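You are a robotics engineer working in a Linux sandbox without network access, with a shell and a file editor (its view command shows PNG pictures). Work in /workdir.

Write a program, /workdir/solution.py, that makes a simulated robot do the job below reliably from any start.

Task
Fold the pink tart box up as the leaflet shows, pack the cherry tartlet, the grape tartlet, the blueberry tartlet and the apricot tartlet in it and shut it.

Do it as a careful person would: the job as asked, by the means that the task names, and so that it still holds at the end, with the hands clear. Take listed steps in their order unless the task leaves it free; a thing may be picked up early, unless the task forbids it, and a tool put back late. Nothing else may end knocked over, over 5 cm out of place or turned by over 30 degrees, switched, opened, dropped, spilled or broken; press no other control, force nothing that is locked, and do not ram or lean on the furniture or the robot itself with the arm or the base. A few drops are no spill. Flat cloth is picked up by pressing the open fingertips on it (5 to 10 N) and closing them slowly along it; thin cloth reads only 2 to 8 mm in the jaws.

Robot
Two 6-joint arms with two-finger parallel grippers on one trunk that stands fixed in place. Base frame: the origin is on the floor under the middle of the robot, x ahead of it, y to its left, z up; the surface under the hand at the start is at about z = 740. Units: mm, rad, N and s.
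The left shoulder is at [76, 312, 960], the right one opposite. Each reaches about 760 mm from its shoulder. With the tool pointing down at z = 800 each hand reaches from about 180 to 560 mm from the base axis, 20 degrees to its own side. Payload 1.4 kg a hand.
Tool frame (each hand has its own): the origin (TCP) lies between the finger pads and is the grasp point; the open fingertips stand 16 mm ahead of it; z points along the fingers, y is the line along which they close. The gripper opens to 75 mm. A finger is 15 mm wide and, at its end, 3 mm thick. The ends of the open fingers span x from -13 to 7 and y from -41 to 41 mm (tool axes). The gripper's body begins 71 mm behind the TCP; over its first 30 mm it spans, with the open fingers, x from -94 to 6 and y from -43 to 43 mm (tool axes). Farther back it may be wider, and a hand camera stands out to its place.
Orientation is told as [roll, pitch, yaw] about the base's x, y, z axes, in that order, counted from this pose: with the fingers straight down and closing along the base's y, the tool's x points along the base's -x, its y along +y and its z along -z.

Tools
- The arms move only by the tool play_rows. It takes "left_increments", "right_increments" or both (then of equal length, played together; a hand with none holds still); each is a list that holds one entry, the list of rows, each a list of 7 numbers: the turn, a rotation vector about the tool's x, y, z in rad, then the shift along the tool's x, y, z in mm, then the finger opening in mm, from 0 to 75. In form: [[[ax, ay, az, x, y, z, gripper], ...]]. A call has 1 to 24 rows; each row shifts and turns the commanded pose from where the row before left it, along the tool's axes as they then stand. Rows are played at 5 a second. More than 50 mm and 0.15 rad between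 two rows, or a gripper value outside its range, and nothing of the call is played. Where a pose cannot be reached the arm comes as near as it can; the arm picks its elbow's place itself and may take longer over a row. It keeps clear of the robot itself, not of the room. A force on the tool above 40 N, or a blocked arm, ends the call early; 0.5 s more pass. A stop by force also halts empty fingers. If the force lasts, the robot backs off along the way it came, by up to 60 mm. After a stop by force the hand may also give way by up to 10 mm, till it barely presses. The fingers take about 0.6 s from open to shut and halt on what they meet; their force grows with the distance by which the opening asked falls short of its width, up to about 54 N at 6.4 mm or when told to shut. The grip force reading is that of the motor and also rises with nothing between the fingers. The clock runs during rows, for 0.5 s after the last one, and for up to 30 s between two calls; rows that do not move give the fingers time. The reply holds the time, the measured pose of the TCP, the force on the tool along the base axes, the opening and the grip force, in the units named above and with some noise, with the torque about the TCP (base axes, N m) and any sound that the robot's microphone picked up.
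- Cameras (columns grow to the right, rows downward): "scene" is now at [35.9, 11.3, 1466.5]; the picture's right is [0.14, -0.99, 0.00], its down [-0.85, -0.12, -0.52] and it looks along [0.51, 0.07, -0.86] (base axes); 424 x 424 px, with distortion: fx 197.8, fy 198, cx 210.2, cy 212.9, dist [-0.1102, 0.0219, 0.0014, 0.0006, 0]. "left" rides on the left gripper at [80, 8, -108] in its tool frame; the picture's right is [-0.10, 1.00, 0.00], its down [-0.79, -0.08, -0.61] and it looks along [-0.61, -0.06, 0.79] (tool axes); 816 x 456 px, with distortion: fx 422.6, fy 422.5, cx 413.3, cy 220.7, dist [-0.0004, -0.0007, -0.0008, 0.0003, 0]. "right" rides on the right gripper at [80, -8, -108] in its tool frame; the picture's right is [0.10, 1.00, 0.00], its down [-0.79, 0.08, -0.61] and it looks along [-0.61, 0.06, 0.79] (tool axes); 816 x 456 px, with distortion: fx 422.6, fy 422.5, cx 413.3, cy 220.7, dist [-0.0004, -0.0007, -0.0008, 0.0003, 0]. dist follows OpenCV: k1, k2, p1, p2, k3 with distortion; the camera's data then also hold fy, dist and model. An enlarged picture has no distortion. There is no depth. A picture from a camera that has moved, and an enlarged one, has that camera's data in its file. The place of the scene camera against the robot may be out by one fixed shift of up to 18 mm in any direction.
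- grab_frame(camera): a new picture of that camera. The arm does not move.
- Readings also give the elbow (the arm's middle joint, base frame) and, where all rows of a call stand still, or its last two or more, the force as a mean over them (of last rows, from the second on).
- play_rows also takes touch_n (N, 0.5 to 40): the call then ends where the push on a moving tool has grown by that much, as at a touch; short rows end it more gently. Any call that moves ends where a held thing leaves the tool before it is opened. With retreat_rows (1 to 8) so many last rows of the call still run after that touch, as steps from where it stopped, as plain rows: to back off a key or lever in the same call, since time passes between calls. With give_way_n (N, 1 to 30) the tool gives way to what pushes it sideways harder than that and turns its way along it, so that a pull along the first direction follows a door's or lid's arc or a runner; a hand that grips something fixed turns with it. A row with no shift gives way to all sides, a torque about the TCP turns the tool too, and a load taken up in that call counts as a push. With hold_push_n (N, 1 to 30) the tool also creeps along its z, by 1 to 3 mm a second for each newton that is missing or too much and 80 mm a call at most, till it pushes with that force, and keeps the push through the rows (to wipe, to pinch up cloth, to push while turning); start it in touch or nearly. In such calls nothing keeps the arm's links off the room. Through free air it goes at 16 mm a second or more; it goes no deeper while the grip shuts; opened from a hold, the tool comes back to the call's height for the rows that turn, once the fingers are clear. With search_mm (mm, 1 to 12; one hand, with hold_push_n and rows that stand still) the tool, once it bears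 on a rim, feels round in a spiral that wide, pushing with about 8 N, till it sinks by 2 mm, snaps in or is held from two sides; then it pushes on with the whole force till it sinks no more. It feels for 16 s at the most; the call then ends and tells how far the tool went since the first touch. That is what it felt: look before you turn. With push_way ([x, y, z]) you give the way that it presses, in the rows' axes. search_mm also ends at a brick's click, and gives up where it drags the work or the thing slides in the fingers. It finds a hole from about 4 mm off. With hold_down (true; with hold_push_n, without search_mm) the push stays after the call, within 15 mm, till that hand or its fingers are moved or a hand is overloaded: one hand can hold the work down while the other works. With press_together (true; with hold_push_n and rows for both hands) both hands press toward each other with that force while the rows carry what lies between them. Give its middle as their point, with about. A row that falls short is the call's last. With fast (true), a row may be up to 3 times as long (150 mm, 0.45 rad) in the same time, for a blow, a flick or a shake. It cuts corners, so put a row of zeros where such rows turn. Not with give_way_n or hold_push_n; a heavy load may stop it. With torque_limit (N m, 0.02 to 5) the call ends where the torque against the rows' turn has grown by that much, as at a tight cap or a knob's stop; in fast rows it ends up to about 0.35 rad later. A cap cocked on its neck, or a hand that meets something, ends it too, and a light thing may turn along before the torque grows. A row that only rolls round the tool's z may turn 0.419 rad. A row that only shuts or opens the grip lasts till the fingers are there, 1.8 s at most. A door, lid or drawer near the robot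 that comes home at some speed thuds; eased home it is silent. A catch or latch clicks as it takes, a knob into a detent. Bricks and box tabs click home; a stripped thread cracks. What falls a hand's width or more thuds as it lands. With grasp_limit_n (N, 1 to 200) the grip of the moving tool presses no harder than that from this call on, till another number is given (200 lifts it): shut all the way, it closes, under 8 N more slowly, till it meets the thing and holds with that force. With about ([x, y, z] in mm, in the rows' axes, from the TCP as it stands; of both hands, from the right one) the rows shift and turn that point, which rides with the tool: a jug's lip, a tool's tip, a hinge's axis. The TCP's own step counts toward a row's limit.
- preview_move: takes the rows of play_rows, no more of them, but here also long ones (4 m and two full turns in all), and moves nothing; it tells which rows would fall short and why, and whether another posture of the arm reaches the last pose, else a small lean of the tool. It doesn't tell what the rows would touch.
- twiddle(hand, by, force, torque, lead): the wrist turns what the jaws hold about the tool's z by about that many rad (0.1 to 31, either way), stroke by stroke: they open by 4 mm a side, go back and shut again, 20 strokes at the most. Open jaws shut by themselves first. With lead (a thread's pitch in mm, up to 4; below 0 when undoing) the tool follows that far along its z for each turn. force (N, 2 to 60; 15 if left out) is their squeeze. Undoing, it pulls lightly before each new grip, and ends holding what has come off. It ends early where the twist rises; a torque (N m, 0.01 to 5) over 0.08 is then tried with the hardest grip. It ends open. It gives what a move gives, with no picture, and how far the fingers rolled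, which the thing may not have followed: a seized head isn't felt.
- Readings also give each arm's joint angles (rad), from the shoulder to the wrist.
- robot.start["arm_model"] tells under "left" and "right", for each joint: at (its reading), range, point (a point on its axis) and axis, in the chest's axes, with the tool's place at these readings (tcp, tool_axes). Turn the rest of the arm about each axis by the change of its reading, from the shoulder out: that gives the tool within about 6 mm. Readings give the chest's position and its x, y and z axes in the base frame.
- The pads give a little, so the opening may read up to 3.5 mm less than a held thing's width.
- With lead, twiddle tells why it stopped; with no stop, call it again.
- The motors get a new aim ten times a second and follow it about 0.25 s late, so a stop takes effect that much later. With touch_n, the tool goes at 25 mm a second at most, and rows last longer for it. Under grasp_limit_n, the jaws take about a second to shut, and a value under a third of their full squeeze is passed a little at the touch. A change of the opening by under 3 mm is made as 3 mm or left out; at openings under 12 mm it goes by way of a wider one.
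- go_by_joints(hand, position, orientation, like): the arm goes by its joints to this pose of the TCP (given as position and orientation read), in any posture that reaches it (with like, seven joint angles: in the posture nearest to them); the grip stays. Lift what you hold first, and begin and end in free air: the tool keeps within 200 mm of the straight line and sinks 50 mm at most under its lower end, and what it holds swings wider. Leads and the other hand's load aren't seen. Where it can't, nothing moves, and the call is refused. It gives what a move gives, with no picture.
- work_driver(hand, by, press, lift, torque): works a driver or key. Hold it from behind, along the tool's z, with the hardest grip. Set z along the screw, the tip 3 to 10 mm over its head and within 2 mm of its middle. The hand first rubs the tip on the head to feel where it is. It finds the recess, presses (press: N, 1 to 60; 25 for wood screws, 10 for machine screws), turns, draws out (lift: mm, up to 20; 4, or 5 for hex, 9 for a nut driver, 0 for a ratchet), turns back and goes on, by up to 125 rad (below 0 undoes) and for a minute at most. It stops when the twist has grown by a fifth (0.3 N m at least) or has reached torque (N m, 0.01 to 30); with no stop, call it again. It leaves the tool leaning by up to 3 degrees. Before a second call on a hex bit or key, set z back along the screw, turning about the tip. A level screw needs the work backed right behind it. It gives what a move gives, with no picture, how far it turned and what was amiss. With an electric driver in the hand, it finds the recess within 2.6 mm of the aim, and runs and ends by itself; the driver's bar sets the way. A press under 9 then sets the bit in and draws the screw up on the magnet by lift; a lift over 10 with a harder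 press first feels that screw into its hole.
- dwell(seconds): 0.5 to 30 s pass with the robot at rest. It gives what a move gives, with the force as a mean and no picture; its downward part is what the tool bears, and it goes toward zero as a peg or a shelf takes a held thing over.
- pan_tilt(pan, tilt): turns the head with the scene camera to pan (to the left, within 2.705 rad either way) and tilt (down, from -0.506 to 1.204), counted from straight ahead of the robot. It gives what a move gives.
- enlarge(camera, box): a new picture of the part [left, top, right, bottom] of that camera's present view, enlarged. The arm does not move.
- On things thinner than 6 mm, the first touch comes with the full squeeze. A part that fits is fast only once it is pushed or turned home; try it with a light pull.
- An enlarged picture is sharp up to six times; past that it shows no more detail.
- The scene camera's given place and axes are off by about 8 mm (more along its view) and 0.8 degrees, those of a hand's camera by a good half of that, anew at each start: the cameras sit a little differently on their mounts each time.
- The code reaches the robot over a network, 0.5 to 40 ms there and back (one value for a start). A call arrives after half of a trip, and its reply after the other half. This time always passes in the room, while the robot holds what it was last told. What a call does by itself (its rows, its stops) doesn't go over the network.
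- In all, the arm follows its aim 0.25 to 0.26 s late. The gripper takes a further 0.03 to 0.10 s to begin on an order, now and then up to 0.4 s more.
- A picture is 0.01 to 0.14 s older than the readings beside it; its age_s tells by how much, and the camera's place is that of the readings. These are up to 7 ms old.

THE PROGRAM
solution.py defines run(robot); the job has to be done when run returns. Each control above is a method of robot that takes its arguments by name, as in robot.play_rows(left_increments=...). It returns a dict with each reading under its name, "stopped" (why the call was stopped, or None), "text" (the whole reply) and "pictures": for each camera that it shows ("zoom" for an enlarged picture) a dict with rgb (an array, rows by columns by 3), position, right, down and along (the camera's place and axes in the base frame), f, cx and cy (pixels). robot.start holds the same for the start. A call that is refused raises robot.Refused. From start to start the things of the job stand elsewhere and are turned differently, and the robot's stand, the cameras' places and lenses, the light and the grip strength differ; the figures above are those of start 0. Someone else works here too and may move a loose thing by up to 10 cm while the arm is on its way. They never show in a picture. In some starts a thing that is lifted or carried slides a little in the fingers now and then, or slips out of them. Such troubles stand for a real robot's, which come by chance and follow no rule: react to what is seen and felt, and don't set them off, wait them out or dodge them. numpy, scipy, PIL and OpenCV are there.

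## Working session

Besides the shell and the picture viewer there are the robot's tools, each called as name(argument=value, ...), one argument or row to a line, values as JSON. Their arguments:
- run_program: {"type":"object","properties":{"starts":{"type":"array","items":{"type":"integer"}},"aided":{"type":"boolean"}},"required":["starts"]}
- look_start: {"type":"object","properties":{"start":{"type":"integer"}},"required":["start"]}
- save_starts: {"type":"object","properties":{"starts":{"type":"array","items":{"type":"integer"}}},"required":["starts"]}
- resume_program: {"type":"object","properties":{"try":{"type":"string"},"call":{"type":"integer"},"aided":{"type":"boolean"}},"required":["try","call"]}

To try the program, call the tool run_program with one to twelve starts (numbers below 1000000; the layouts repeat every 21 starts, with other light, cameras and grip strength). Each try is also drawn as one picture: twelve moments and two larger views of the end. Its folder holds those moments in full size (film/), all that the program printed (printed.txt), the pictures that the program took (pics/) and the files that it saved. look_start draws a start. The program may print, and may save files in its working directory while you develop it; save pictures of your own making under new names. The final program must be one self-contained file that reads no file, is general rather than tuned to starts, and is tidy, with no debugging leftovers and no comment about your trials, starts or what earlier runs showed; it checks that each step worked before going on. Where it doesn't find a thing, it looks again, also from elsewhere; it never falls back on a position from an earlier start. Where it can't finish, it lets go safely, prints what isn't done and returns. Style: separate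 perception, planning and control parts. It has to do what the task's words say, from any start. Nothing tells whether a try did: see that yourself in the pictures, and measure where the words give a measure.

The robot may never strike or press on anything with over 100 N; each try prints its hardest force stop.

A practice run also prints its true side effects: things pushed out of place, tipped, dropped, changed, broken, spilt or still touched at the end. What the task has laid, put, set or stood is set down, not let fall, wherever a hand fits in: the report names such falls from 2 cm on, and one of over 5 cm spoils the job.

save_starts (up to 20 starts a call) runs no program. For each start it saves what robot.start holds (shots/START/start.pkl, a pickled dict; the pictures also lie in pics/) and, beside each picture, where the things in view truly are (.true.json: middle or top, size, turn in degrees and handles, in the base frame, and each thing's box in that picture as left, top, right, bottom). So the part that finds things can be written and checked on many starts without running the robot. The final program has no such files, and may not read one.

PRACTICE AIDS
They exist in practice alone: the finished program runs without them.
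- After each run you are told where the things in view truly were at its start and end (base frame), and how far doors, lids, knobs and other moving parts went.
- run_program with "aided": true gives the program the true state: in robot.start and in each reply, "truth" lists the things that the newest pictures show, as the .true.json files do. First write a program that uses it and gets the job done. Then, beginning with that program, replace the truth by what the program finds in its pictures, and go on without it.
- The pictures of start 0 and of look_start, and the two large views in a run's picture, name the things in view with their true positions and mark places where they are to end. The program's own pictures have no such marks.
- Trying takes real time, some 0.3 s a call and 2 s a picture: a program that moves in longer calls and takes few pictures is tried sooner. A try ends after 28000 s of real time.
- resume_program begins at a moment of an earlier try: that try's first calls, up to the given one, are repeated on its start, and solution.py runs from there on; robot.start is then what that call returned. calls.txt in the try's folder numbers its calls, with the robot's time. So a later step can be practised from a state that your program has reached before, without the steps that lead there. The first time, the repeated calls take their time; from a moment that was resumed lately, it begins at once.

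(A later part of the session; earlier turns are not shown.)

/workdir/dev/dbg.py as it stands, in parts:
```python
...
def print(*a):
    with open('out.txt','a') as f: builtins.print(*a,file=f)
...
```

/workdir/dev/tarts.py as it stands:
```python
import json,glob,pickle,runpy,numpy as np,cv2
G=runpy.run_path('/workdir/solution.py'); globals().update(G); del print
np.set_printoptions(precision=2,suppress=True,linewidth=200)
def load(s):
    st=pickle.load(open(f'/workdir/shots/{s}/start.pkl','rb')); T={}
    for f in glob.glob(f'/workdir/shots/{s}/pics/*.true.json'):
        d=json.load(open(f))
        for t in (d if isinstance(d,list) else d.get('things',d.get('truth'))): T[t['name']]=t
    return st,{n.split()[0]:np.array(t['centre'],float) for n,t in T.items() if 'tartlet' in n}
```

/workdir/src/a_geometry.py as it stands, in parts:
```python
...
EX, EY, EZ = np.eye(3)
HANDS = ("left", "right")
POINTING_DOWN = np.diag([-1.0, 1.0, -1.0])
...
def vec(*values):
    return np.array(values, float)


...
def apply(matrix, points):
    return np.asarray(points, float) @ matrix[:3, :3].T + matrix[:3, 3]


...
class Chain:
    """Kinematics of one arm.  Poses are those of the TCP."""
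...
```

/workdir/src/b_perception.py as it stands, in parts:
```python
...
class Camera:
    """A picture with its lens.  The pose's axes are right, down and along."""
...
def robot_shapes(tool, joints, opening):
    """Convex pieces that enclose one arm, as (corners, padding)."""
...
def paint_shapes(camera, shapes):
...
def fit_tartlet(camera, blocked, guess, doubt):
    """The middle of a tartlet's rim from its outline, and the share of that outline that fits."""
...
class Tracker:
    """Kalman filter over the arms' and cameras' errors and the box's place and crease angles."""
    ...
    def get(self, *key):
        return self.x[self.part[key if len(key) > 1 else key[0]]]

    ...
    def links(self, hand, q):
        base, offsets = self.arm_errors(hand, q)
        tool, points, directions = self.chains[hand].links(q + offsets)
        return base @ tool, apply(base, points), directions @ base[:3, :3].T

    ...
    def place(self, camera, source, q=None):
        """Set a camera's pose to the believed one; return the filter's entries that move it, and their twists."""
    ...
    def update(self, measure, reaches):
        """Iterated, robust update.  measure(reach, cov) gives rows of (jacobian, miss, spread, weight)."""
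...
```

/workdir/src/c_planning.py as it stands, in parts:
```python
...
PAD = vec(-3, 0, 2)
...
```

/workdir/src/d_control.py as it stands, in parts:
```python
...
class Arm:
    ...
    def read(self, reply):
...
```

View /workdir/tmp/m.png

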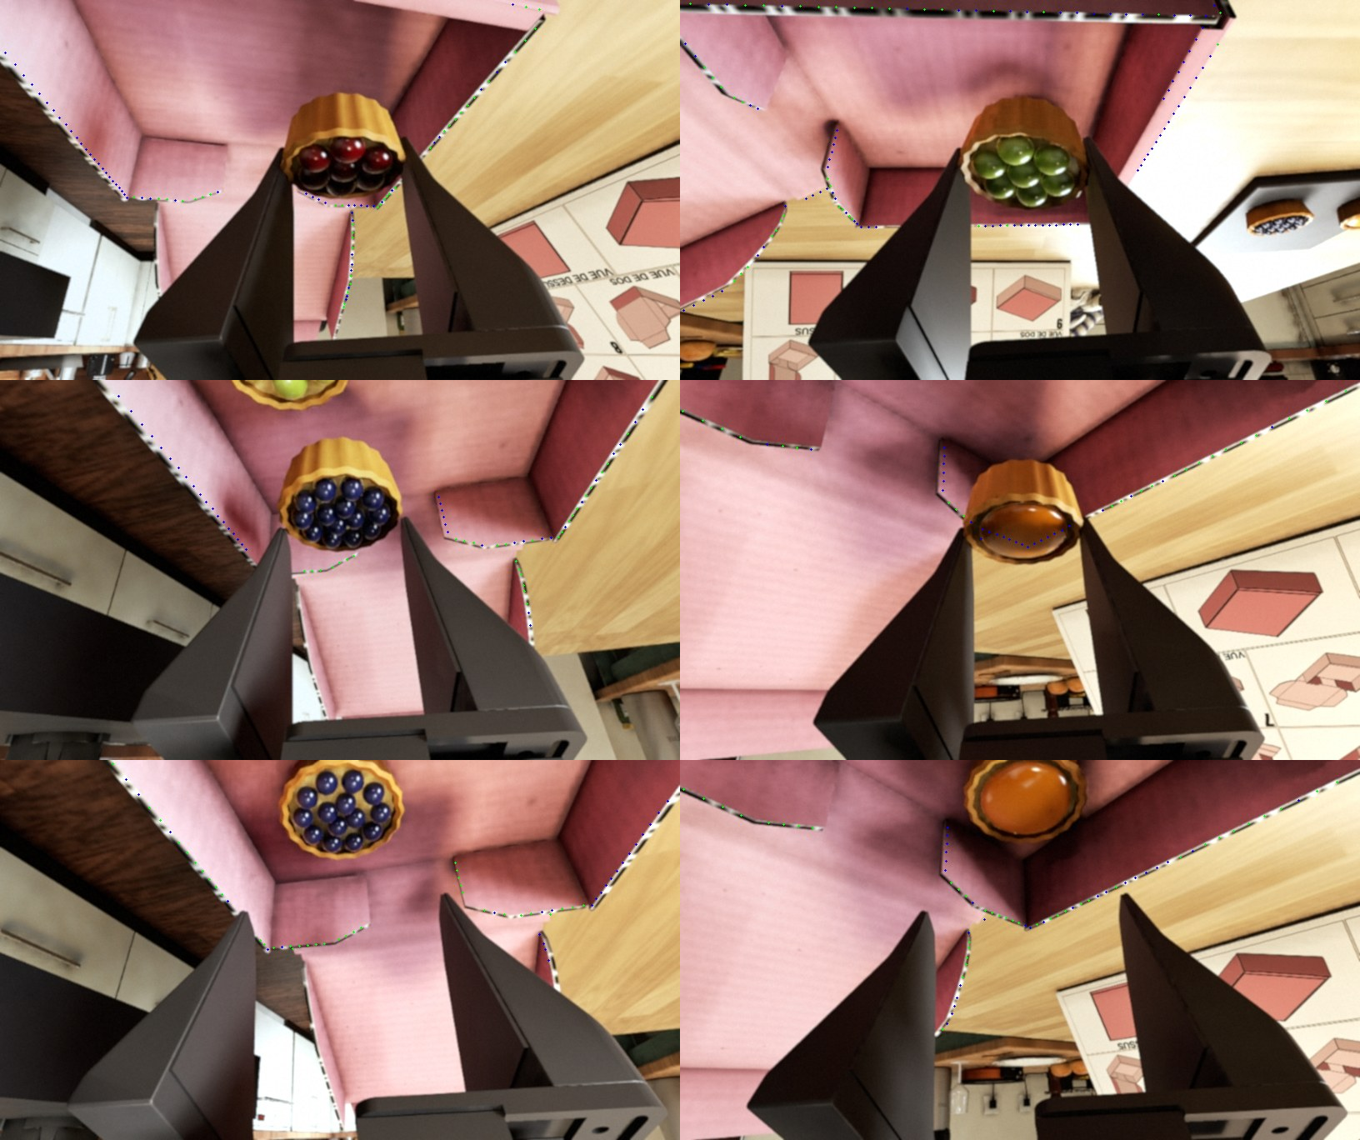

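```bash
cd /workdir; cat > tmp/t2.py <<'E'
exec(open('dev/tarts.py').read())
L=pickle.load(open('runs/061_start12/log.pkl','rb'))
from scipy.spatial.transform import Rotation as Ro
for kind,a,b in (('cherry',504,511),('grape',534,540),('blueberry',563,572),('apricot',581,588)):
    for n in range(a,b):
        name,k,r=L[n-464]
        if name!='play_rows': continue
        t={t['name']:t for t in r.get('truth') or []}; u=t.get(kind+' tartlet'); bx=t.get('pink tart box')
        R=Ro.from_euler('xyz',r['left_orientation']).as_matrix()@POINTING_DOWN
        print(kind[0],n,len(k['left_increments'][0]),round(r['clock'],1),np.round(r['left_position']),'g',r['left_opening'],r['left_grip_force'],u and ((np.array(u['centre'])+9*EZ-r['left_position'])@R).round(),u and u['tilt'],bx and bx['centre'][:2],r['stopped'] or '',r.get('heard',''))
for n in (508,538,567,585):
    d=pickle.load(open(f'runs/061_start12/look0{n}.pkl','rb')); cam=Camera.__new__(Camera); cam.__dict__.update(d['cam']); cam.rgb=cv2.imdecode(cam.rgb,1)
    ch={}
    for h in HANDS: ch[h]=Chain.__new__(Chain); ch[h].__dict__.update(d['chains'][h])
    T=Tracker(ch); T.__dict__.update(d['T']); q=d['arms']['left']['q']; T.place(cam,'left',q); tool,j,_=T.links('left',q)
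    own=robot_shapes(tool,j,d['arms']['left']['opening']); bl=paint_shapes(cam,own[:1]+own[-2:])
    for g in (PAD,PAD+[0,0,10]):
        p,sh=fit_tartlet(cam,bl,apply(tool,g),vec(6,6,6)); print(n,apply(np.linalg.inv(tool),p),sh)
E
python3 tmp/t2.py
```

```text
c 504 1 865.6 [627. 162. 770.] g 74.2 0.1 [ 0.  0. -2.] 0 [376.0, -119.0]  
c 505 12 870.0 [628. 164. 770.] g 48.2 2.6 [ 1. -1. -2.] 0 [376.0, -119.0]  
c 506 24 875.4 [409. -79. 826.] g 43.6 5.3 [1. 3. 2.] 0 [376.0, -119.0]  
c 507 1 876.1 [401. -89. 826.] g 43.6 4.7 [1. 4. 2.] 0 [376.0, -119.0]  
c 509 4 877.6 [400. -90. 788.] g 43.6 5.1 [2. 4. 3.] 1 [376.0, -119.0]  
c 510 1 878.4 [401. -90. 788.] g 43.6 4.9 [1. 4. 3.] 0 [376.0, -119.0]  
g 534 1 912.3 [618. 247. 771.] g 71.9 0.1 [-0.  2.  0.] 0 [376.0, -119.0]  
g 535 12 916.6 [616. 249. 771.] g 46.2 2.4 [-1.  1.  0.] 0 [376.0, -119.0]  
g 536 24 922.0 [379. -44. 826.] g 46.2 2.0 [1. 2. 1.] 6 [376.0, -119.0]  
g 537 4 923.4 [339. -96. 825.] g 46.2 1.9 [1. 3. 2.] 6 [376.0, -119.0]  
g 539 4 924.9 [340. -94. 788.] g 46.2 2.5 [1. 3. 1.] 7 [376.0, -119.0]  
b 563 1 956.8 [537. 150. 769.] g 71.6 0.0 [ 3.  3. -3.] 0 [376.0, -119.0]  
b 564 1 957.5 [537. 150. 769.] g 71.6 0.0 [ 2.  2. -3.] 0 [376.0, -119.0]  
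b 565 12 961.7 [537. 150. 769.] g 49.2 2.7 [ 3.  2. -3.] 0 [376.0, -119.0]  
b 566 24 967.1 [ 341. -152.  827.] g 44.9 3.4 [10.  5. 14.] 2 [371.0, -140.0]  
b 568 4 968.7 [ 334. -170.  790.] g 44.9 3.6 [12.  6. 14.] 3 [371.0, -140.0]  
b 569 4 970.0 [ 335. -171.  774.] g 44.9 4.5 [10.  6.  9.] 0 [371.0, -140.0]  
b 570 1 970.8 [ 335. -172.  773.] g 44.9 3.9 [10.  6.  7.] 0 [371.0, -140.0]  
b 571 1 971.5 [ 334. -172.  772.] g 44.9 4.6 [9. 6. 6.] 0 [371.0, -140.0]  
a 581 1 987.8 [522. 236. 768.] g 71.9 0.1 [-2.  4. -2.] 0 [371.0, -140.0]  
a 582 12 992.0 [524. 237. 768.] g 47.9 1.6 [-1.  2. -2.] 0 [371.0, -140.0]  
a 583 24 997.4 [ 413. -117.  829.] g 43.9 4.2 [ 4.  3. 10.] 2 [371.0, -141.0]  
a 584 4 998.7 [ 398. -184.  830.] g 43.9 5.2 [ 4.  4. 12.] 2 [371.0, -141.0]  
a 586 4 1000.2 [ 396. -180.  789.] g 43.9 4.8 [ 5.  4. 11.] 2 [371.0, -141.0]  
a 587 1 1001.0 [ 398. -178.  786.] g 43.9 4.8 [ 5.  2. 11.] 2 [371.0, -141.0]  
508 [-0.56  3.95  4.8 ] 0.56
508 [-5.48  3.04 10.72] 0.6666666666666666
538 [-2.23  2.98  3.17] 0.3333333333333333
538 [-3.07  2.72 12.37] 0.2413793103448276
567 [-3. -0.  2.] 0.0
567 [-3. -0. 12.] 0.0
585 [-3.  0.  2.] 0.0
585 [-0.31 -1.07 15.3 ] 0.6666666666666666
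```

```bash
cd /workdir; sed -n '/def lower_lid/,/def [a-z_]*(self/p' runs/055_start12/solution.py; sed -n '/^def plan_lower/,/^def [a-km-z]/p' runs/055_start12/solution.py; cut -c1-160 runs/055_start12/out.txt | head -50
```

```text
resumed /workdir/runs/053_start12/cp483.pkl
#484 let_go l[-5 13 79] e[3 -3 -1] F[1 -0 -2] g0/42 | (387,-195,1)y-9 NS=90 FS=90 NFE=90 FFE=90 NBE=86 FBE=90 front=89 rim=92 inner=88 back=35 flap=103 FW=91 
#485 travel l[-65 56 75][-95 55 75] e[1 0 -3] F[4 -3 -2] g30/0 | NW=95 
#486 clamp_box l[-65 35 33][-95 35 33] e[1 -0 -0] F[-2 4 2] g30/0 | 
#488 clamp_box l[-77 33 34] e[4 -2 1] F[-1 2 10] g2/29 | (388,-194,2)y-8 
#490 shut_lid r[-1 -253 102] e[-1 1 -1] F[2 -4 -1] g0/42 | (388,-194,2)y-8 
#491 shut_lid r[2 -236 130] e[2 -1 1] F[-0 -2 -2] g0/42 | 
#492 shut_lid r[-1 -211 150] e[-1 2 -0] F[4 -4 0] g0/43 | (388,-194,1)y-8 NBE=87 back=51 lid=1 
#493 shut_lid r[-1 -187 168] e[-1 1 1] F[3 -4 -0] g0/42 | (388,-194,2)y-8 back=58 lid=2 
#494 shut_lid r[1 -165 180] e[1 -1 -0] F[3 -5 1] g0/42 | (388,-194,1)y-8 NBE=88 back=65 
#495 shut_lid r[1 -137 189] e[1 1 -0] F[3 -3 -1] g0/42 | (388,-194,2)y-8 back=73 lid=4 
#496 shut_lid r[0 -119 192] e[0 -0 1] F[3 -4 0] g0/42 | back=78 
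#497 shut_lid r[-1 -101 190] e[-1 -1 -1] F[3 -4 2] g0/43 | (388,-194,1)y-8 NBE=89 back=82 lid=6 
#498 shut_lid r[-0 -83 189] e[-0 0 -0] F[3 -3 0] g0/42 | back=88 
#499 shut_lid r[-0 -64 187] e[-0 1 1] F[3 -4 1] g0/42 | (388,-194,2)y-8 NBE=90 back=90 lid=10 
#500 shut_lid r[0 -49 180] e[0 -1 -0] F[4 -4 0] g0/42 | (388,-194,1)y-8 lid=17 
#501 shut_lid r[-0 -37 176] e[-0 1 -0] F[4 -2 1] g0/43 | lid=22 
#502 shut_lid r[1 -29 172] e[1 -0 1] F[3 -3 0] g0/41 | lid=26 
#503 shut_lid r[0 -19 162] e[0 1 -3] F[1 -0 3] g0/42 | lid=33 
#504 unclamp_box l[-77 32 35] e[-0 -1 1] F[-3 5 2] g2/29 | (389,-194,1)y-8 
#506 unclamp_box l[-61 162 117][-86 161 117] e[4 -1 3] F[4 -2 -1] g24/0 | 
#507 shut_lid r[-1 -12 160] e[-1 -1 2] F[4 -2 0] g0/42 | (390,-181,1)y-9 lid=30 
#508 shut_lid r[-1 -3 148] e[-1 0 -3] F[0 -1 3] g0/42 | (391,-179,1)y-9 lid=36 
#509 shut_lid r[1 5 144] e[1 0 1] F[2 -0 2] g0/42 | (393,-168,1)y-10 
#510 shut_lid r[2 13 139] e[2 -0 5] F[-1 -2 4] g0/43 | (395,-161,1)y-10 lid=38 
#511 shut_lid r[2 20 125] e[2 -0 -0] F[0 -1 3] g0/43 | (395,-160,1)y-10 lid=45 
#512 shut_lid r[2 27 116] e[2 0 1] F[0 -1 4] g0/42 | lid=52 
#513 shut_lid r[1 31 104] e[1 -1 -1] F[-1 -1 2] g0/42 | lid=59 
#514 shut_lid r[0 37 95] e[0 -0 -1] F[-4 -2 1] g0/43 | (395,-160,2)y-10 lid=65 
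#515 shut_lid r[0 40 86] e[0 -1 0] F[-4 -2 1] g0/42 | (395,-160,1)y-10 lid=71 
#516 shut_lid r[0 45 74] e[0 -0 -0] F[-3 -2 2] g0/42 | (395,-159,1)y-10 lid=78 
#517 shut_lid r[-0 47 64] e[-0 -0 0] F[-3 -1 2] g0/42 | (395,-158,1)y-10 lid=84 
#518 shut_lid r[-0 48 52] e[-0 -1 -1] F[-3 -2 3] g0/42 | lid=92 
#519 shut_lid r[0 48 51] e[0 -1 -2] F[-2 -1 5] g0/42 | 
#520 shut_lid r[-0 48 50] e[-0 -1 -3] F[-3 -3 13] g0/42 | 
#522 shut_lid r[-0 49 56] e[-0 0 1] F[-0 0 -1] g0/43 | (395,-157,1)y-10 lid=89 
#523 shut_lid r[1 48 64] e[1 2 2] F[1 0 -2] g0/42 | back=88 lid=87 
#524 shut_lid r[1 32 85] e[1 3 2] F[0 1 -2] g0/42 | (395,-158,1)y-10 back=85 lid=75 
#525 shut_lid r[1 -10 113] e[1 1 1] F[-1 0 -2] g0/43 | (395,-158,2)y-10 NBE=89 back=74 lid=58 
#526 shut_lid r[1 -71 142] e[1 -0 -0] F[-1 1 -3] g0/43 | (395,-158,1)y-10 NBE=87 back=53 
  look#528 r 0.69 22 err(1,-3,-0) 
(395,-158,1)y-10 NS=90 NFE=90 NBE=87 FBE=89 front=89 rim=92 back=53 lid=57 flap=103 NW=95 FW=91 
  look#530 r 0.81 26 err(1,-3,-0) 
(395,-158,1)y-10 NS=90 NFE=90 NBE=87 FBE=89 front=89 rim=92 back=53 lid=57 flap=103 NW=95 FW=91 
  look#532 r 0.72 23 err(1,-3,-0) 
(395,-158,1)y-10 NS=90 NFE=90 NBE=87 FBE=89 front=89 rim=92 back=53 lid=57 flap=103 NW=95 FW=91 
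== CP 532 t=893 shut | (395,-158,1)y-10 NS=90 NFE=90 NBE=87 FBE=89 front=89 rim=92 back=53 lid=57 flap=103 NW=95 FW=91 
END 532 892.8 (395,-158,1)y-10 NS=90 NFE=90 NBE=87 FBE=89 front=89 rim=92 back=53 lid=57 flap=103 NW=95 FW=91 
```

```bash
cd /workdir; sed -n '/CP 331\|resumed/,/CP 463/p' runs/058_start12/out.txt | cut -c1-175 | grep -v "carry_lid" | head -70
```

```text
resumed /workdir/runs/052_start12/cp331.pkl
#332 let_go l[-3 10 77] e[3 -2 0] F[1 -1 -2] g0/42 | (399,-195,2)y3 NS=90 FS=90 FFE=90 NBE=86 FBE=90 front=89 rim=92 inner=88 
  look#334 r 0.94 62 err(3,-3,-1) 
#337 prise r[-73 -231 5][-107 -231 28] e[-0 -1 -4] F[-4 -0 18] g41/0 | (398,-195,2)y3 NW=20 
#338 leave r[-69 -231 73][-144 -231 72] e[1 -1 2] F[3 -2 -0] g75/0 | NW=18 
  look#340 r 0.91 59 err(2,-4,-0) NW=18/18 score
#342 fold_over r[-47 -232 4][-117 -231 2] e[-1 -1 0] F[-4 -1 19] g70/14 | (398,-196,2)y3 NW=19 
   touch 70.0 30.8 -30.3 30.8 
#343 fold_over r[-50 -234 5][-93 -234 37] e[-4 -4 2] F[-4 1 17] g54/0 | (399,-196,2)y4 NW=65 
   plan 83 53 0.62 got 54
#345 leave r[-50 -231 73][-125 -231 72] e[-0 -1 3] F[3 -2 -1] g75/0 | (399,-195,2)y4 NW=35 
  look#347 r 0.91 59 err(2,-4,-1) NW=34/35 score
#349 fold_over r[-47 -234 5][-64 -234 13] e[-6 -4 2] F[3 -2 16] g18/0 | (399,-196,2)y3 NW=149 
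   plan 159 18 0.4 got 18
#351 fold_over r[-47 -234 5][-80 -235 27] e[-5 -4 2] F[3 -1 16] g39/0 | NW=104 
#352 leave r[-43 -231 73][-118 -231 73] e[1 -1 3] F[4 -1 1] g75/0 | (399,-195,2)y4 NW=86 
  look#354 r 0.95 40 err(2,-4,-1) NW=86/86 score
#356 fold_over r[-34 -234 5][-59 -234 11] e[-6 -4 2] F[1 -1 16] g25/0 | (396,-196,2)y3 NW=165 
   plan 168 25 0.21 got 25
#358 fold_over r[-34 -234 5][-80 -234 26] e[-4 -4 2] F[2 -1 16] g51/0 | NW=106 
#359 leave r[-32 -231 72][-106 -231 72] e[0 -1 2] F[3 -2 0] g75/0 | NW=97 
  look#361 r 0.70 51 err(4,-4,-0) NW=97/97 score
  look#363 r 0.82 58 err(4,-4,-0) 
#366 prise r[76 -234 5][103 -234 27] e[-3 -4 -4] F[4 -2 8] g35/0 | (399,-197,2)y3 FW=10 
  look#369 r 0.86 60 err(5,-5,-0) FW=10/10 score
#371 fold_over r[51 -233 4][115 -232 2] e[1 -3 0] F[4 0 16] g64/8 | (399,-196,2)y3 FW=11 
   touch 64.0 29.6 -25.6 23.3 
#372 fold_over r[53 -233 4][85 -232 40] e[1 -3 0] F[2 0 16] g48/0 | (397,-196,2)y3 FW=14 
   plan 83 49 0.84 got 48
  look#376 r 0.91 60 err(2,-5,0) FW=14/14 score
#378 fold_over r[52 -233 4][116 -232 2] e[2 -3 0] F[4 -1 16] g64/9 | FW=15 
   touch 64.4 30.1 -25.3 24.3 
#379 fold_over r[55 -232 3][84 -232 37] e[2 -2 -1] F[2 -1 13] g45/0 | (395,-195,2)y1 FW=21 
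   plan 89 47 0.85 got 45
  look#383 r 0.85 57 err(3,-5,-0) FW=21/21 score
#385 fold_over r[50 -232 4][115 -232 2] e[2 -2 0] F[4 -1 16] g65/7 | (395,-194,2)y1 FW=23 
   touch 65.0 31.4 -27.4 26.4 
#386 fold_over r[52 -234 6][62 -234 14] e[3 -4 2] F[1 -0 9] g13/0 | (381,-189,21)y-5t14 FW=14 
   plan 154 12 0.73 got 13
#389 leave r[61 -234 73][136 -234 75] e[9 -4 4] F[-6 2 0] g75/0 | (378,-188,2)y-5 FW=22 
  look#391 r 0.94 47 err(3,-6,0) FW=21/22 score
#393 fold_over r[50 -232 4][114 -232 2] e[2 -2 1] F[3 -0 16] g64/7 | (378,-189,2)y-5 FW=24 
   touch 64.4 31.4 -27.1 25.9 
#394 fold_over r[52 -231 4][81 -231 36] e[3 -1 0] F[3 -0 13] g43/0 | (376,-187,2)y-6 FW=66 
   plan 100 42 0.84 got 43
#396 leave r[66 -233 73][141 -234 77] e[13 -4 5] F[-4 2 1] g75/0 | (375,-186,2)y-7 FW=35 
  look#398 r 0.82 53 err(2,-6,0) FW=34/35 score
#400 fold_over r[44 -232 4][108 -231 2] e[-0 -1 1] F[3 0 16] g64/5 | FW=38 
   touch 64.0 35.6 -32.8 29.9 
#401 fold_over r[50 -230 4][65 -230 13] e[6 -0 1] F[2 1 11] g18/0 | (373,-186,2)y-8 FW=114 
   plan 151 17 0.49 got 18
#403 fold_over r[50 -231 5][80 -230 25] e[5 -0 1] F[3 -1 8] g36/0 | FW=91 
#404 leave r[55 -232 71][130 -232 74] e[8 -2 3] F[-3 2 1] g75/0 | (372,-185,2)y-8 FW=65 
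  look#406 r 0.89 57 err(3,-6,-0) FW=64/65 score
#408 fold_over r[34 -231 4][58 -231 10] e[5 -1 1] F[-2 -0 18] g25/0 | (372,-185,2)y-9 FW=157 
   plan 168 25 0.21 got 25
#410 fold_over r[32 -231 5][78 -232 28] e[2 -1 1] F[-2 0 19] g52/0 | (371,-185,2)y-9 FW=92 
#411 leave r[40 -232 71][115 -232 74] e[9 -2 2] F[-4 2 1] g75/0 | FW=91 
  look#413 r 0.91 39 err(2,-5,-0) FW=91/91 score
== CP 413 t=705 wings | (371,-185,2)y-9 NS=90 FS=90 NBE=85 FBE=89 front=89 rim=92 inner=88 FW=91 
  look#415 r 0.66 78 err(1,-5,0) 
#418 prise r[-23 -299 5][-23 -328 29] e[2 -1 -4] F[1 -4 17] g38/5 | (370,-187,2)y-9 flap=43 
#419 leave r[-20 -301 71][-21 -376 73] e[4 -4 1] F[-3 4 0] g75/0 | (370,-185,2)y-9 flap=17 
  look#421 r 0.63 70 err(2,-5,0) flap=17/17 score
   touch 70.0 30.4 -29.4 30.3 
#424 fold_over r[-23 -276 6][-24 -300 34] e[2 -7 3] F[-3 -5 19] g36/12 | (375,-165,2)y-9 flap=58 
   plan 116 36 0.84 got 36
#426 fold_over r[-23 -276 6][-24 -303 39] e[2 -6 2] F[3 -1 12] g43/0 | flap=30 
#427 leave r[-20 -275 71][-20 -350 72] e[5 -3 1] F[1 -1 -2] g75/0 | (376,-164,2)y-9 flap=27 
  look#429 r 0.70 76 err(2,-4,-0) flap=27/27 score
```

```bash
cd /workdir && wc -l src/*.py dev/*.py && cat mk.sh && cat dev/e.py && cat dev/dbg.py
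```

```text
   226 src/a_geometry.py
   542 src/b_perception.py
   296 src/c_planning.py
   285 src/d_control.py
   452 src/e_job.py
    26 dev/an1.py
    39 dev/an2.py
    38 dev/blk.py
    14 dev/brief.py
    16 dev/coll.py
   121 dev/dbg.py
    43 dev/dry.py
    46 dev/e.py
    60 dev/fing.py
    68 dev/flat.py
    44 dev/kin.py
    75 dev/lib0.py
    59 dev/marg.py
    22 dev/mont.py
    23 dev/pin.py
    14 dev/reach.py
     9 dev/tarts.py
    25 dev/util.py
  2543 total
#!/bin/bash
cd /workdir; cat src/[a-z]_*.py dev/dbg.py dev/e.py > solution.py; python3 solution.py; date
def prep(J):
    J.find_box(); J.calibrate('right')
    if type(J.R.r).__name__=='Fake': J.tracker.x[J.tracker.part['box'][:2]]=[400,-195]
    J.slide_box((403,-195)); J.park('right'); J.calibrate('left')
def sides(J):
    J.hold('left',(0,168),leaning(0.5))
    for s in ('near','far'): J.crease([s+' side'],0,48.8,1.63,1.28)
    J.let_go('left')
def inner(J):
    J.R.verbose=True
    J.park('left'); J.crease(['rim','inner'],-16,54.3,1,0.26)
def ears(J):
    J.R.verbose=False
    for s,rot in (('near',leaning(0.5,0,-0.6)),('far',leaning(0.55,0.35))):
        J.grip_side(s+' side',1.5); J.turn_ear('left',s+' front ear',lambda a: rot); J.leave_side(s+' side')
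def pre(J):
    J.R.verbose=True; J.crease_front()
def roll(J):
    J.R.verbose=True; J.roll_front()
def rim(J):
    J.R.verbose=True; J.park('left'); J.press_rim()
def bears(J):
    J.R.verbose=False; J.park('right'); J.hold('left',(0,12),leaning(0.48,0.2))
    for s,rot in (('near',leaning(-0.3,0,-0.8)),('far',leaning(-0.4,0.2))): J.turn_ear('right',s+' back ear',lambda a: rot)
def wings(J):
    J.let_go('left')
    for s in ('near','far'): J.crease([s+' wing'],-230,41.3,1.7,1.55)
def flap(J):
    J.crease(['flap'],-25,41.5,1.15,0.95)
def carry(J):
    J.hold('left',(-10,15),leaning(0.5,0.5,-0.8)); J.carry_lid()
def near(J):
    J.R.verbose=True; J.let_go('left'); J.park('left'); J.slide_box((380,-125)); J.park('right')
def pack(J):
    J.R.verbose=True
    for k,p in zip(TARTLETS,PLACES): J.pack(k,p)
def lower(J):
    J.R.verbose=True; J.lower_lid()
def tuck(J):
    J.R.verbose=True; J.tuck_flap()
def press(J):
    J.R.verbose=True; J.press_lid()
STAGES=[prep,sides,inner,ears,pre,roll,rim,bears,wings,flap,carry,near,pack]#,lower,tuck,press]
def exp(J,n):
    for k in range(getattr(J,'stage',0),len(STAGES)):
        STAGES[k](J); J.stage=k+1; mark(J,STAGES[k].__name__)


# ---- development only ----
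import pickle, time, os, builtins, sys, traceback
def print(*a):
    with open('out.txt','a') as f: builtins.print(*a,file=f)
TN={'near side':'right side','far side':'left side','near front ear':'right front ear','far front ear':'left front ear','near back ear':'right back ear','far back ear':'left back ear','front':'front wall','rim':'wall top','inner':'inner wall','back':'back wall','lid':'lid','flap':'lid flap','near wing':'right lid wing','far wing':'left lid wing'}
AID=True
def ab(n): return ''.join(w[0] for w in n.split()).upper() if ' ' in n else n
class Log:
    def __init__(s,robot):
        s.r=robot; s.log=[]; s.start=robot.start; s.Refused=robot.Refused; s.truth={}; s.clock=0; s.n=0; s.take(robot.start); s.said={}; s.verbose=False; s.last={}
    def take(s,r):
        s.now={t['name']:t for t in r.get('truth') or []}; s.truth.update(s.now); s.clock=r.get('clock',s.clock); s.last=r
    def __getattr__(s,n):
        f=getattr(s.r,n)
        def g(**k):
            r=f(**k); s.take(r); s.n+=1
            s.log.append((n,k,{a:b for a,b in r.items() if a not in('pictures','text')}))
            for w in r.get('text','').split('\n'):
                if len(w)<300 and re.search('sound|heard|click|thud|microphone',w): print('   SOUND',s.n,w,[a for a in r if re.search('sound|hear|click|micro',a)])
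            return r
        return g
    def tart(s,k):
        t=s.truth.get(k+' tartlet'); b=s.truth.get('pink tart box')
        if not t: return ''
        return f"{t['centre']} inbox{(vec(*t['centre'])-[*b['centre'][:2],740])@turn(EZ*np.radians(b['yaw']-180))} tilt{t['tilt']}"+('' if k+' tartlet' in s.now else ' (old)')
    def ang(s,k):
        t=s.truth.get('pink tart box '+TN[k]); return t['now'] if t else np.nan
    def tr(s,full=False):
        """what changed in the truth"""
        b=s.now.get('pink tart box'); o=''
        if b:
            t=f"({b['centre'][0]:.0f},{b['centre'][1]:.0f},{b['centre'][2]-740:.0f})y{(b['yaw']%360)-180:.0f}"+(f"t{b['tilt']}" if b['tilt'] else '')
            if full or t!=s.said.get('box'): o=t+' '
            s.said['box']=t
        for k,v in TN.items():
            t=s.now.get('pink tart box '+v)
            if t and (abs(t['now']-s.said.get(k,0))>0.9 or full and abs(t['now'])>1): o+=f"{ab(k)}={t['now']:.0f} "; s.said[k]=t['now']
        return o
def overlay(T,cam,name):
    im=np.ascontiguousarray(cam.rgb.copy()); f=T.last_fit
    for p,ok in zip(f['pixels'],f['fits']): cv2.circle(im,tuple(np.round(p).astype(int)),1,(0,255,0) if ok else (0,0,255),-1)
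    cv2.imwrite(name+'.jpg',im[...,::-1],[cv2.IMWRITE_JPEG_QUALITY,88])
def caller():
    for f in traceback.extract_stack()[::-1]:
        if f.name not in ('caller','play','move','follow','fit','look','look_from_head','check_mount','dplay','dfit'): return f.name
def state_of(J):
    return dict(T={k:v for k,v in J.tracker.__dict__.items() if k not in('chains','see_fingers')},arms={h:{k:v for k,v in a.__dict__.items() if k!='chain'} for h,a in J.arms.items()},wide=J.eyes.wide and J.eyes.wide.__dict__,
                chains={h:a.chain.__dict__ for h,a in J.arms.items()},job={k:v for k,v in J.__dict__.items() if k not in('motion','arms','tracker','eyes','R')})
def restore(J,s):
    J.tracker.__dict__.update(s['T']); J.__dict__.update(s['job'])
    for h,a in J.arms.items(): a.__dict__.update(s['arms'][h]); a.chain.__dict__.update(s['chains'][h])
    J.eyes.wide=Camera.__new__(Camera); J.eyes.wide.__dict__.update(s['wide'])
def mark(J,tag=''):
    R=J.R; pickle.dump(dict(state_of(J),n=R.n,truth=R.truth,clock=R.clock),open(f'cp{R.n}.pkl','wb')); print(f'== CP {R.n} t={R.clock:.0f} {tag} | {R.tr(True)}')
def resumed(J):
    """load the checkpoint that belongs to this moment"""
    import glob
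    R=J.R
    if R.clock<1: return None
    for f in sorted(glob.glob('/workdir/runs/*/cp*.pkl'),reverse=True):
        s=pickle.load(open(f,'rb'))
        if abs(s['clock']-R.clock)<0.35 and abs(s['arms']['right']['opening']-R.start['right_opening'])<2 and np.abs(np.array(R.start['right_joint angles'])[Chain.USED]-s['arms']['right']['motors']).max()<0.012:
            restore(J,s); R.n=s['n']; R.truth={**s['truth'],**R.truth}; print('resumed',f); return s['n']
    raise SystemExit('no checkpoint '+str((R.clock,R.start['right_opening'],R.start['right_joint angles'])))
def instrument(J,R):
    J.R=R; M,E,T=J.motion,J.eyes,J.tracker; play,fit=M.play,E.fit; dry=type(R.r).__name__=='Fake'
    def dplay(tracks,free=False,**k):
        try: play(tracks,free,**k)
        finally:
            t=R.tr()
            if (not free and R.verbose) or ('=' in t):
                o=f'#{R.n} {caller()}'
                for h in tracks:
                    a=M.arms[h]; Bi=np.linalg.inv(T.box()); to=Bi@M.tool(h); w=a.opening
                    tips=sorted((apply(to,TIP+s*EY*w/2) for s in (1,-1)),key=lambda p:np.linalg.norm(p[:2]-[0,-100]))
                    f=lambda v:'['+' '.join(f'{x:.0f}' for x in v)+']'
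                    o+=f" {h[0]}"+(f(tips[0])+f(tips[1]) if w>8 else f(apply(to,TIP)))+f" e{f(apply(to,TIP)-apply(Bi@M.aim(h),TIP))} F{f(a.force)} g{w:.0f}/{R.last.get(h+'_grip_force',0):.0f}"
                print(o,'|',t)
    def dfit(cam,source,candidates=()):
        if dry:
            for k in (candidates[0] if candidates else ()): T.expect(k,DRY(k,T.angles()[k]),0.01)
            return 1,100
        pickle.dump(dict(state_of(J),cam=dict(cam.__dict__,rgb=cv2.imencode('.png',cam.rgb)[1]),source=source,candidates=candidates,truth={k:R.ang(k) for k in TN},box=R.truth.get('pink tart box')),open(f'look{R.n:04d}.pkl','wb'))
        if AID and R.truth:
            for k in TN:
                if np.isfinite(R.ang(k)) and abs(np.degrees(T.angles()[k])-R.ang(k))>1.5: T.expect(k,np.radians(R.ang(k)),0.015)
            tb=R.truth['pink tart box']; now=vec(*tb['centre'][:2],np.radians(tb['yaw']%360-180)); off=getattr(J,'gauge',None); idx=T.part['box'][[0,1,5]]
            if off is not None and np.abs(now+off-T.x[idx]).dot([1,1,100])>6: T.x[idx]=now+off
            r=fit(cam,source,()); J.gauge=T.x[idx]-now
        else: r=fit(cam,source,candidates)
        if 1:
            overlay(T,cam,f'o{R.n:04d}_{source}'); b=T.get('box')
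        bad=' '.join(f'{ab(k)}={np.degrees(v):.0f}/{R.ang(k):.0f}' for k,v in T.angles().items() if (candidates and k in candidates[0]) or abs(np.degrees(v)-R.ang(k))>3)
        tb=R.truth.get('pink tart box'); e=f"err({b[0]-tb['centre'][0]:.0f},{b[1]-tb['centre'][1]:.0f},{np.degrees(b[5])-(tb['yaw']%360-180):.0f})" if tb else f'est({b[0]:.0f},{b[1]:.0f},{np.degrees(b[5]):.0f})'
        print(f'  look#{R.n} {source[0]} {r[0]:.2f} {r[1]} {e} {bad}'+(' score' if candidates else ''))
        return r
    st=E.see_tartlets
    def dst(middle,span,with_box=False):
        if dry: return {k:getattr(J,'put',{}).get(k,vec(*R.truth[k+' tartlet']['centre'][:2],771)) for k in TARTLETS}
        f=st(middle,span,with_box)
        print(f'  tarts#{R.n}',*(f"{k[0]}{p.round().astype(int)}e{(p-R.truth.get(k+' tartlet',dict(centre=p))['centre']-9*EZ).round().astype(int)}" for k,p in f.items()))
        return f
    E.see_tartlets=dst
    if dry:
        sd=J.set_down_tartlet
        def dsd(kind,place,*a):
            J.put={**getattr(J,'put',{}),kind:apply(T.box(),(*place,22))}; sd(kind,place,*a)
        J.set_down_tartlet=dsd
    M.play,E.fit=dplay,dfit
    if dry: T.see_fingers=lambda *a: 1
def DRY(k,a): return min(1.62,a*2+0.25)
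def run(robot):
    np.set_printoptions(precision=2,suppress=True,linewidth=200)
    R=Log(robot); J=Job(R); instrument(J,R)
    try: exp(J,resumed(J))
    except Failed as e:
        print('FAILED',e,[f.name+':'+str(f.lineno) for f in traceback.extract_tb(e.__traceback__)][1:]); 
        if type(robot).__name__=='Fake': raise
    finally: pickle.dump(R.log,open('log.pkl','wb')); print('END',R.n,R.clock,R.tr(True))
```

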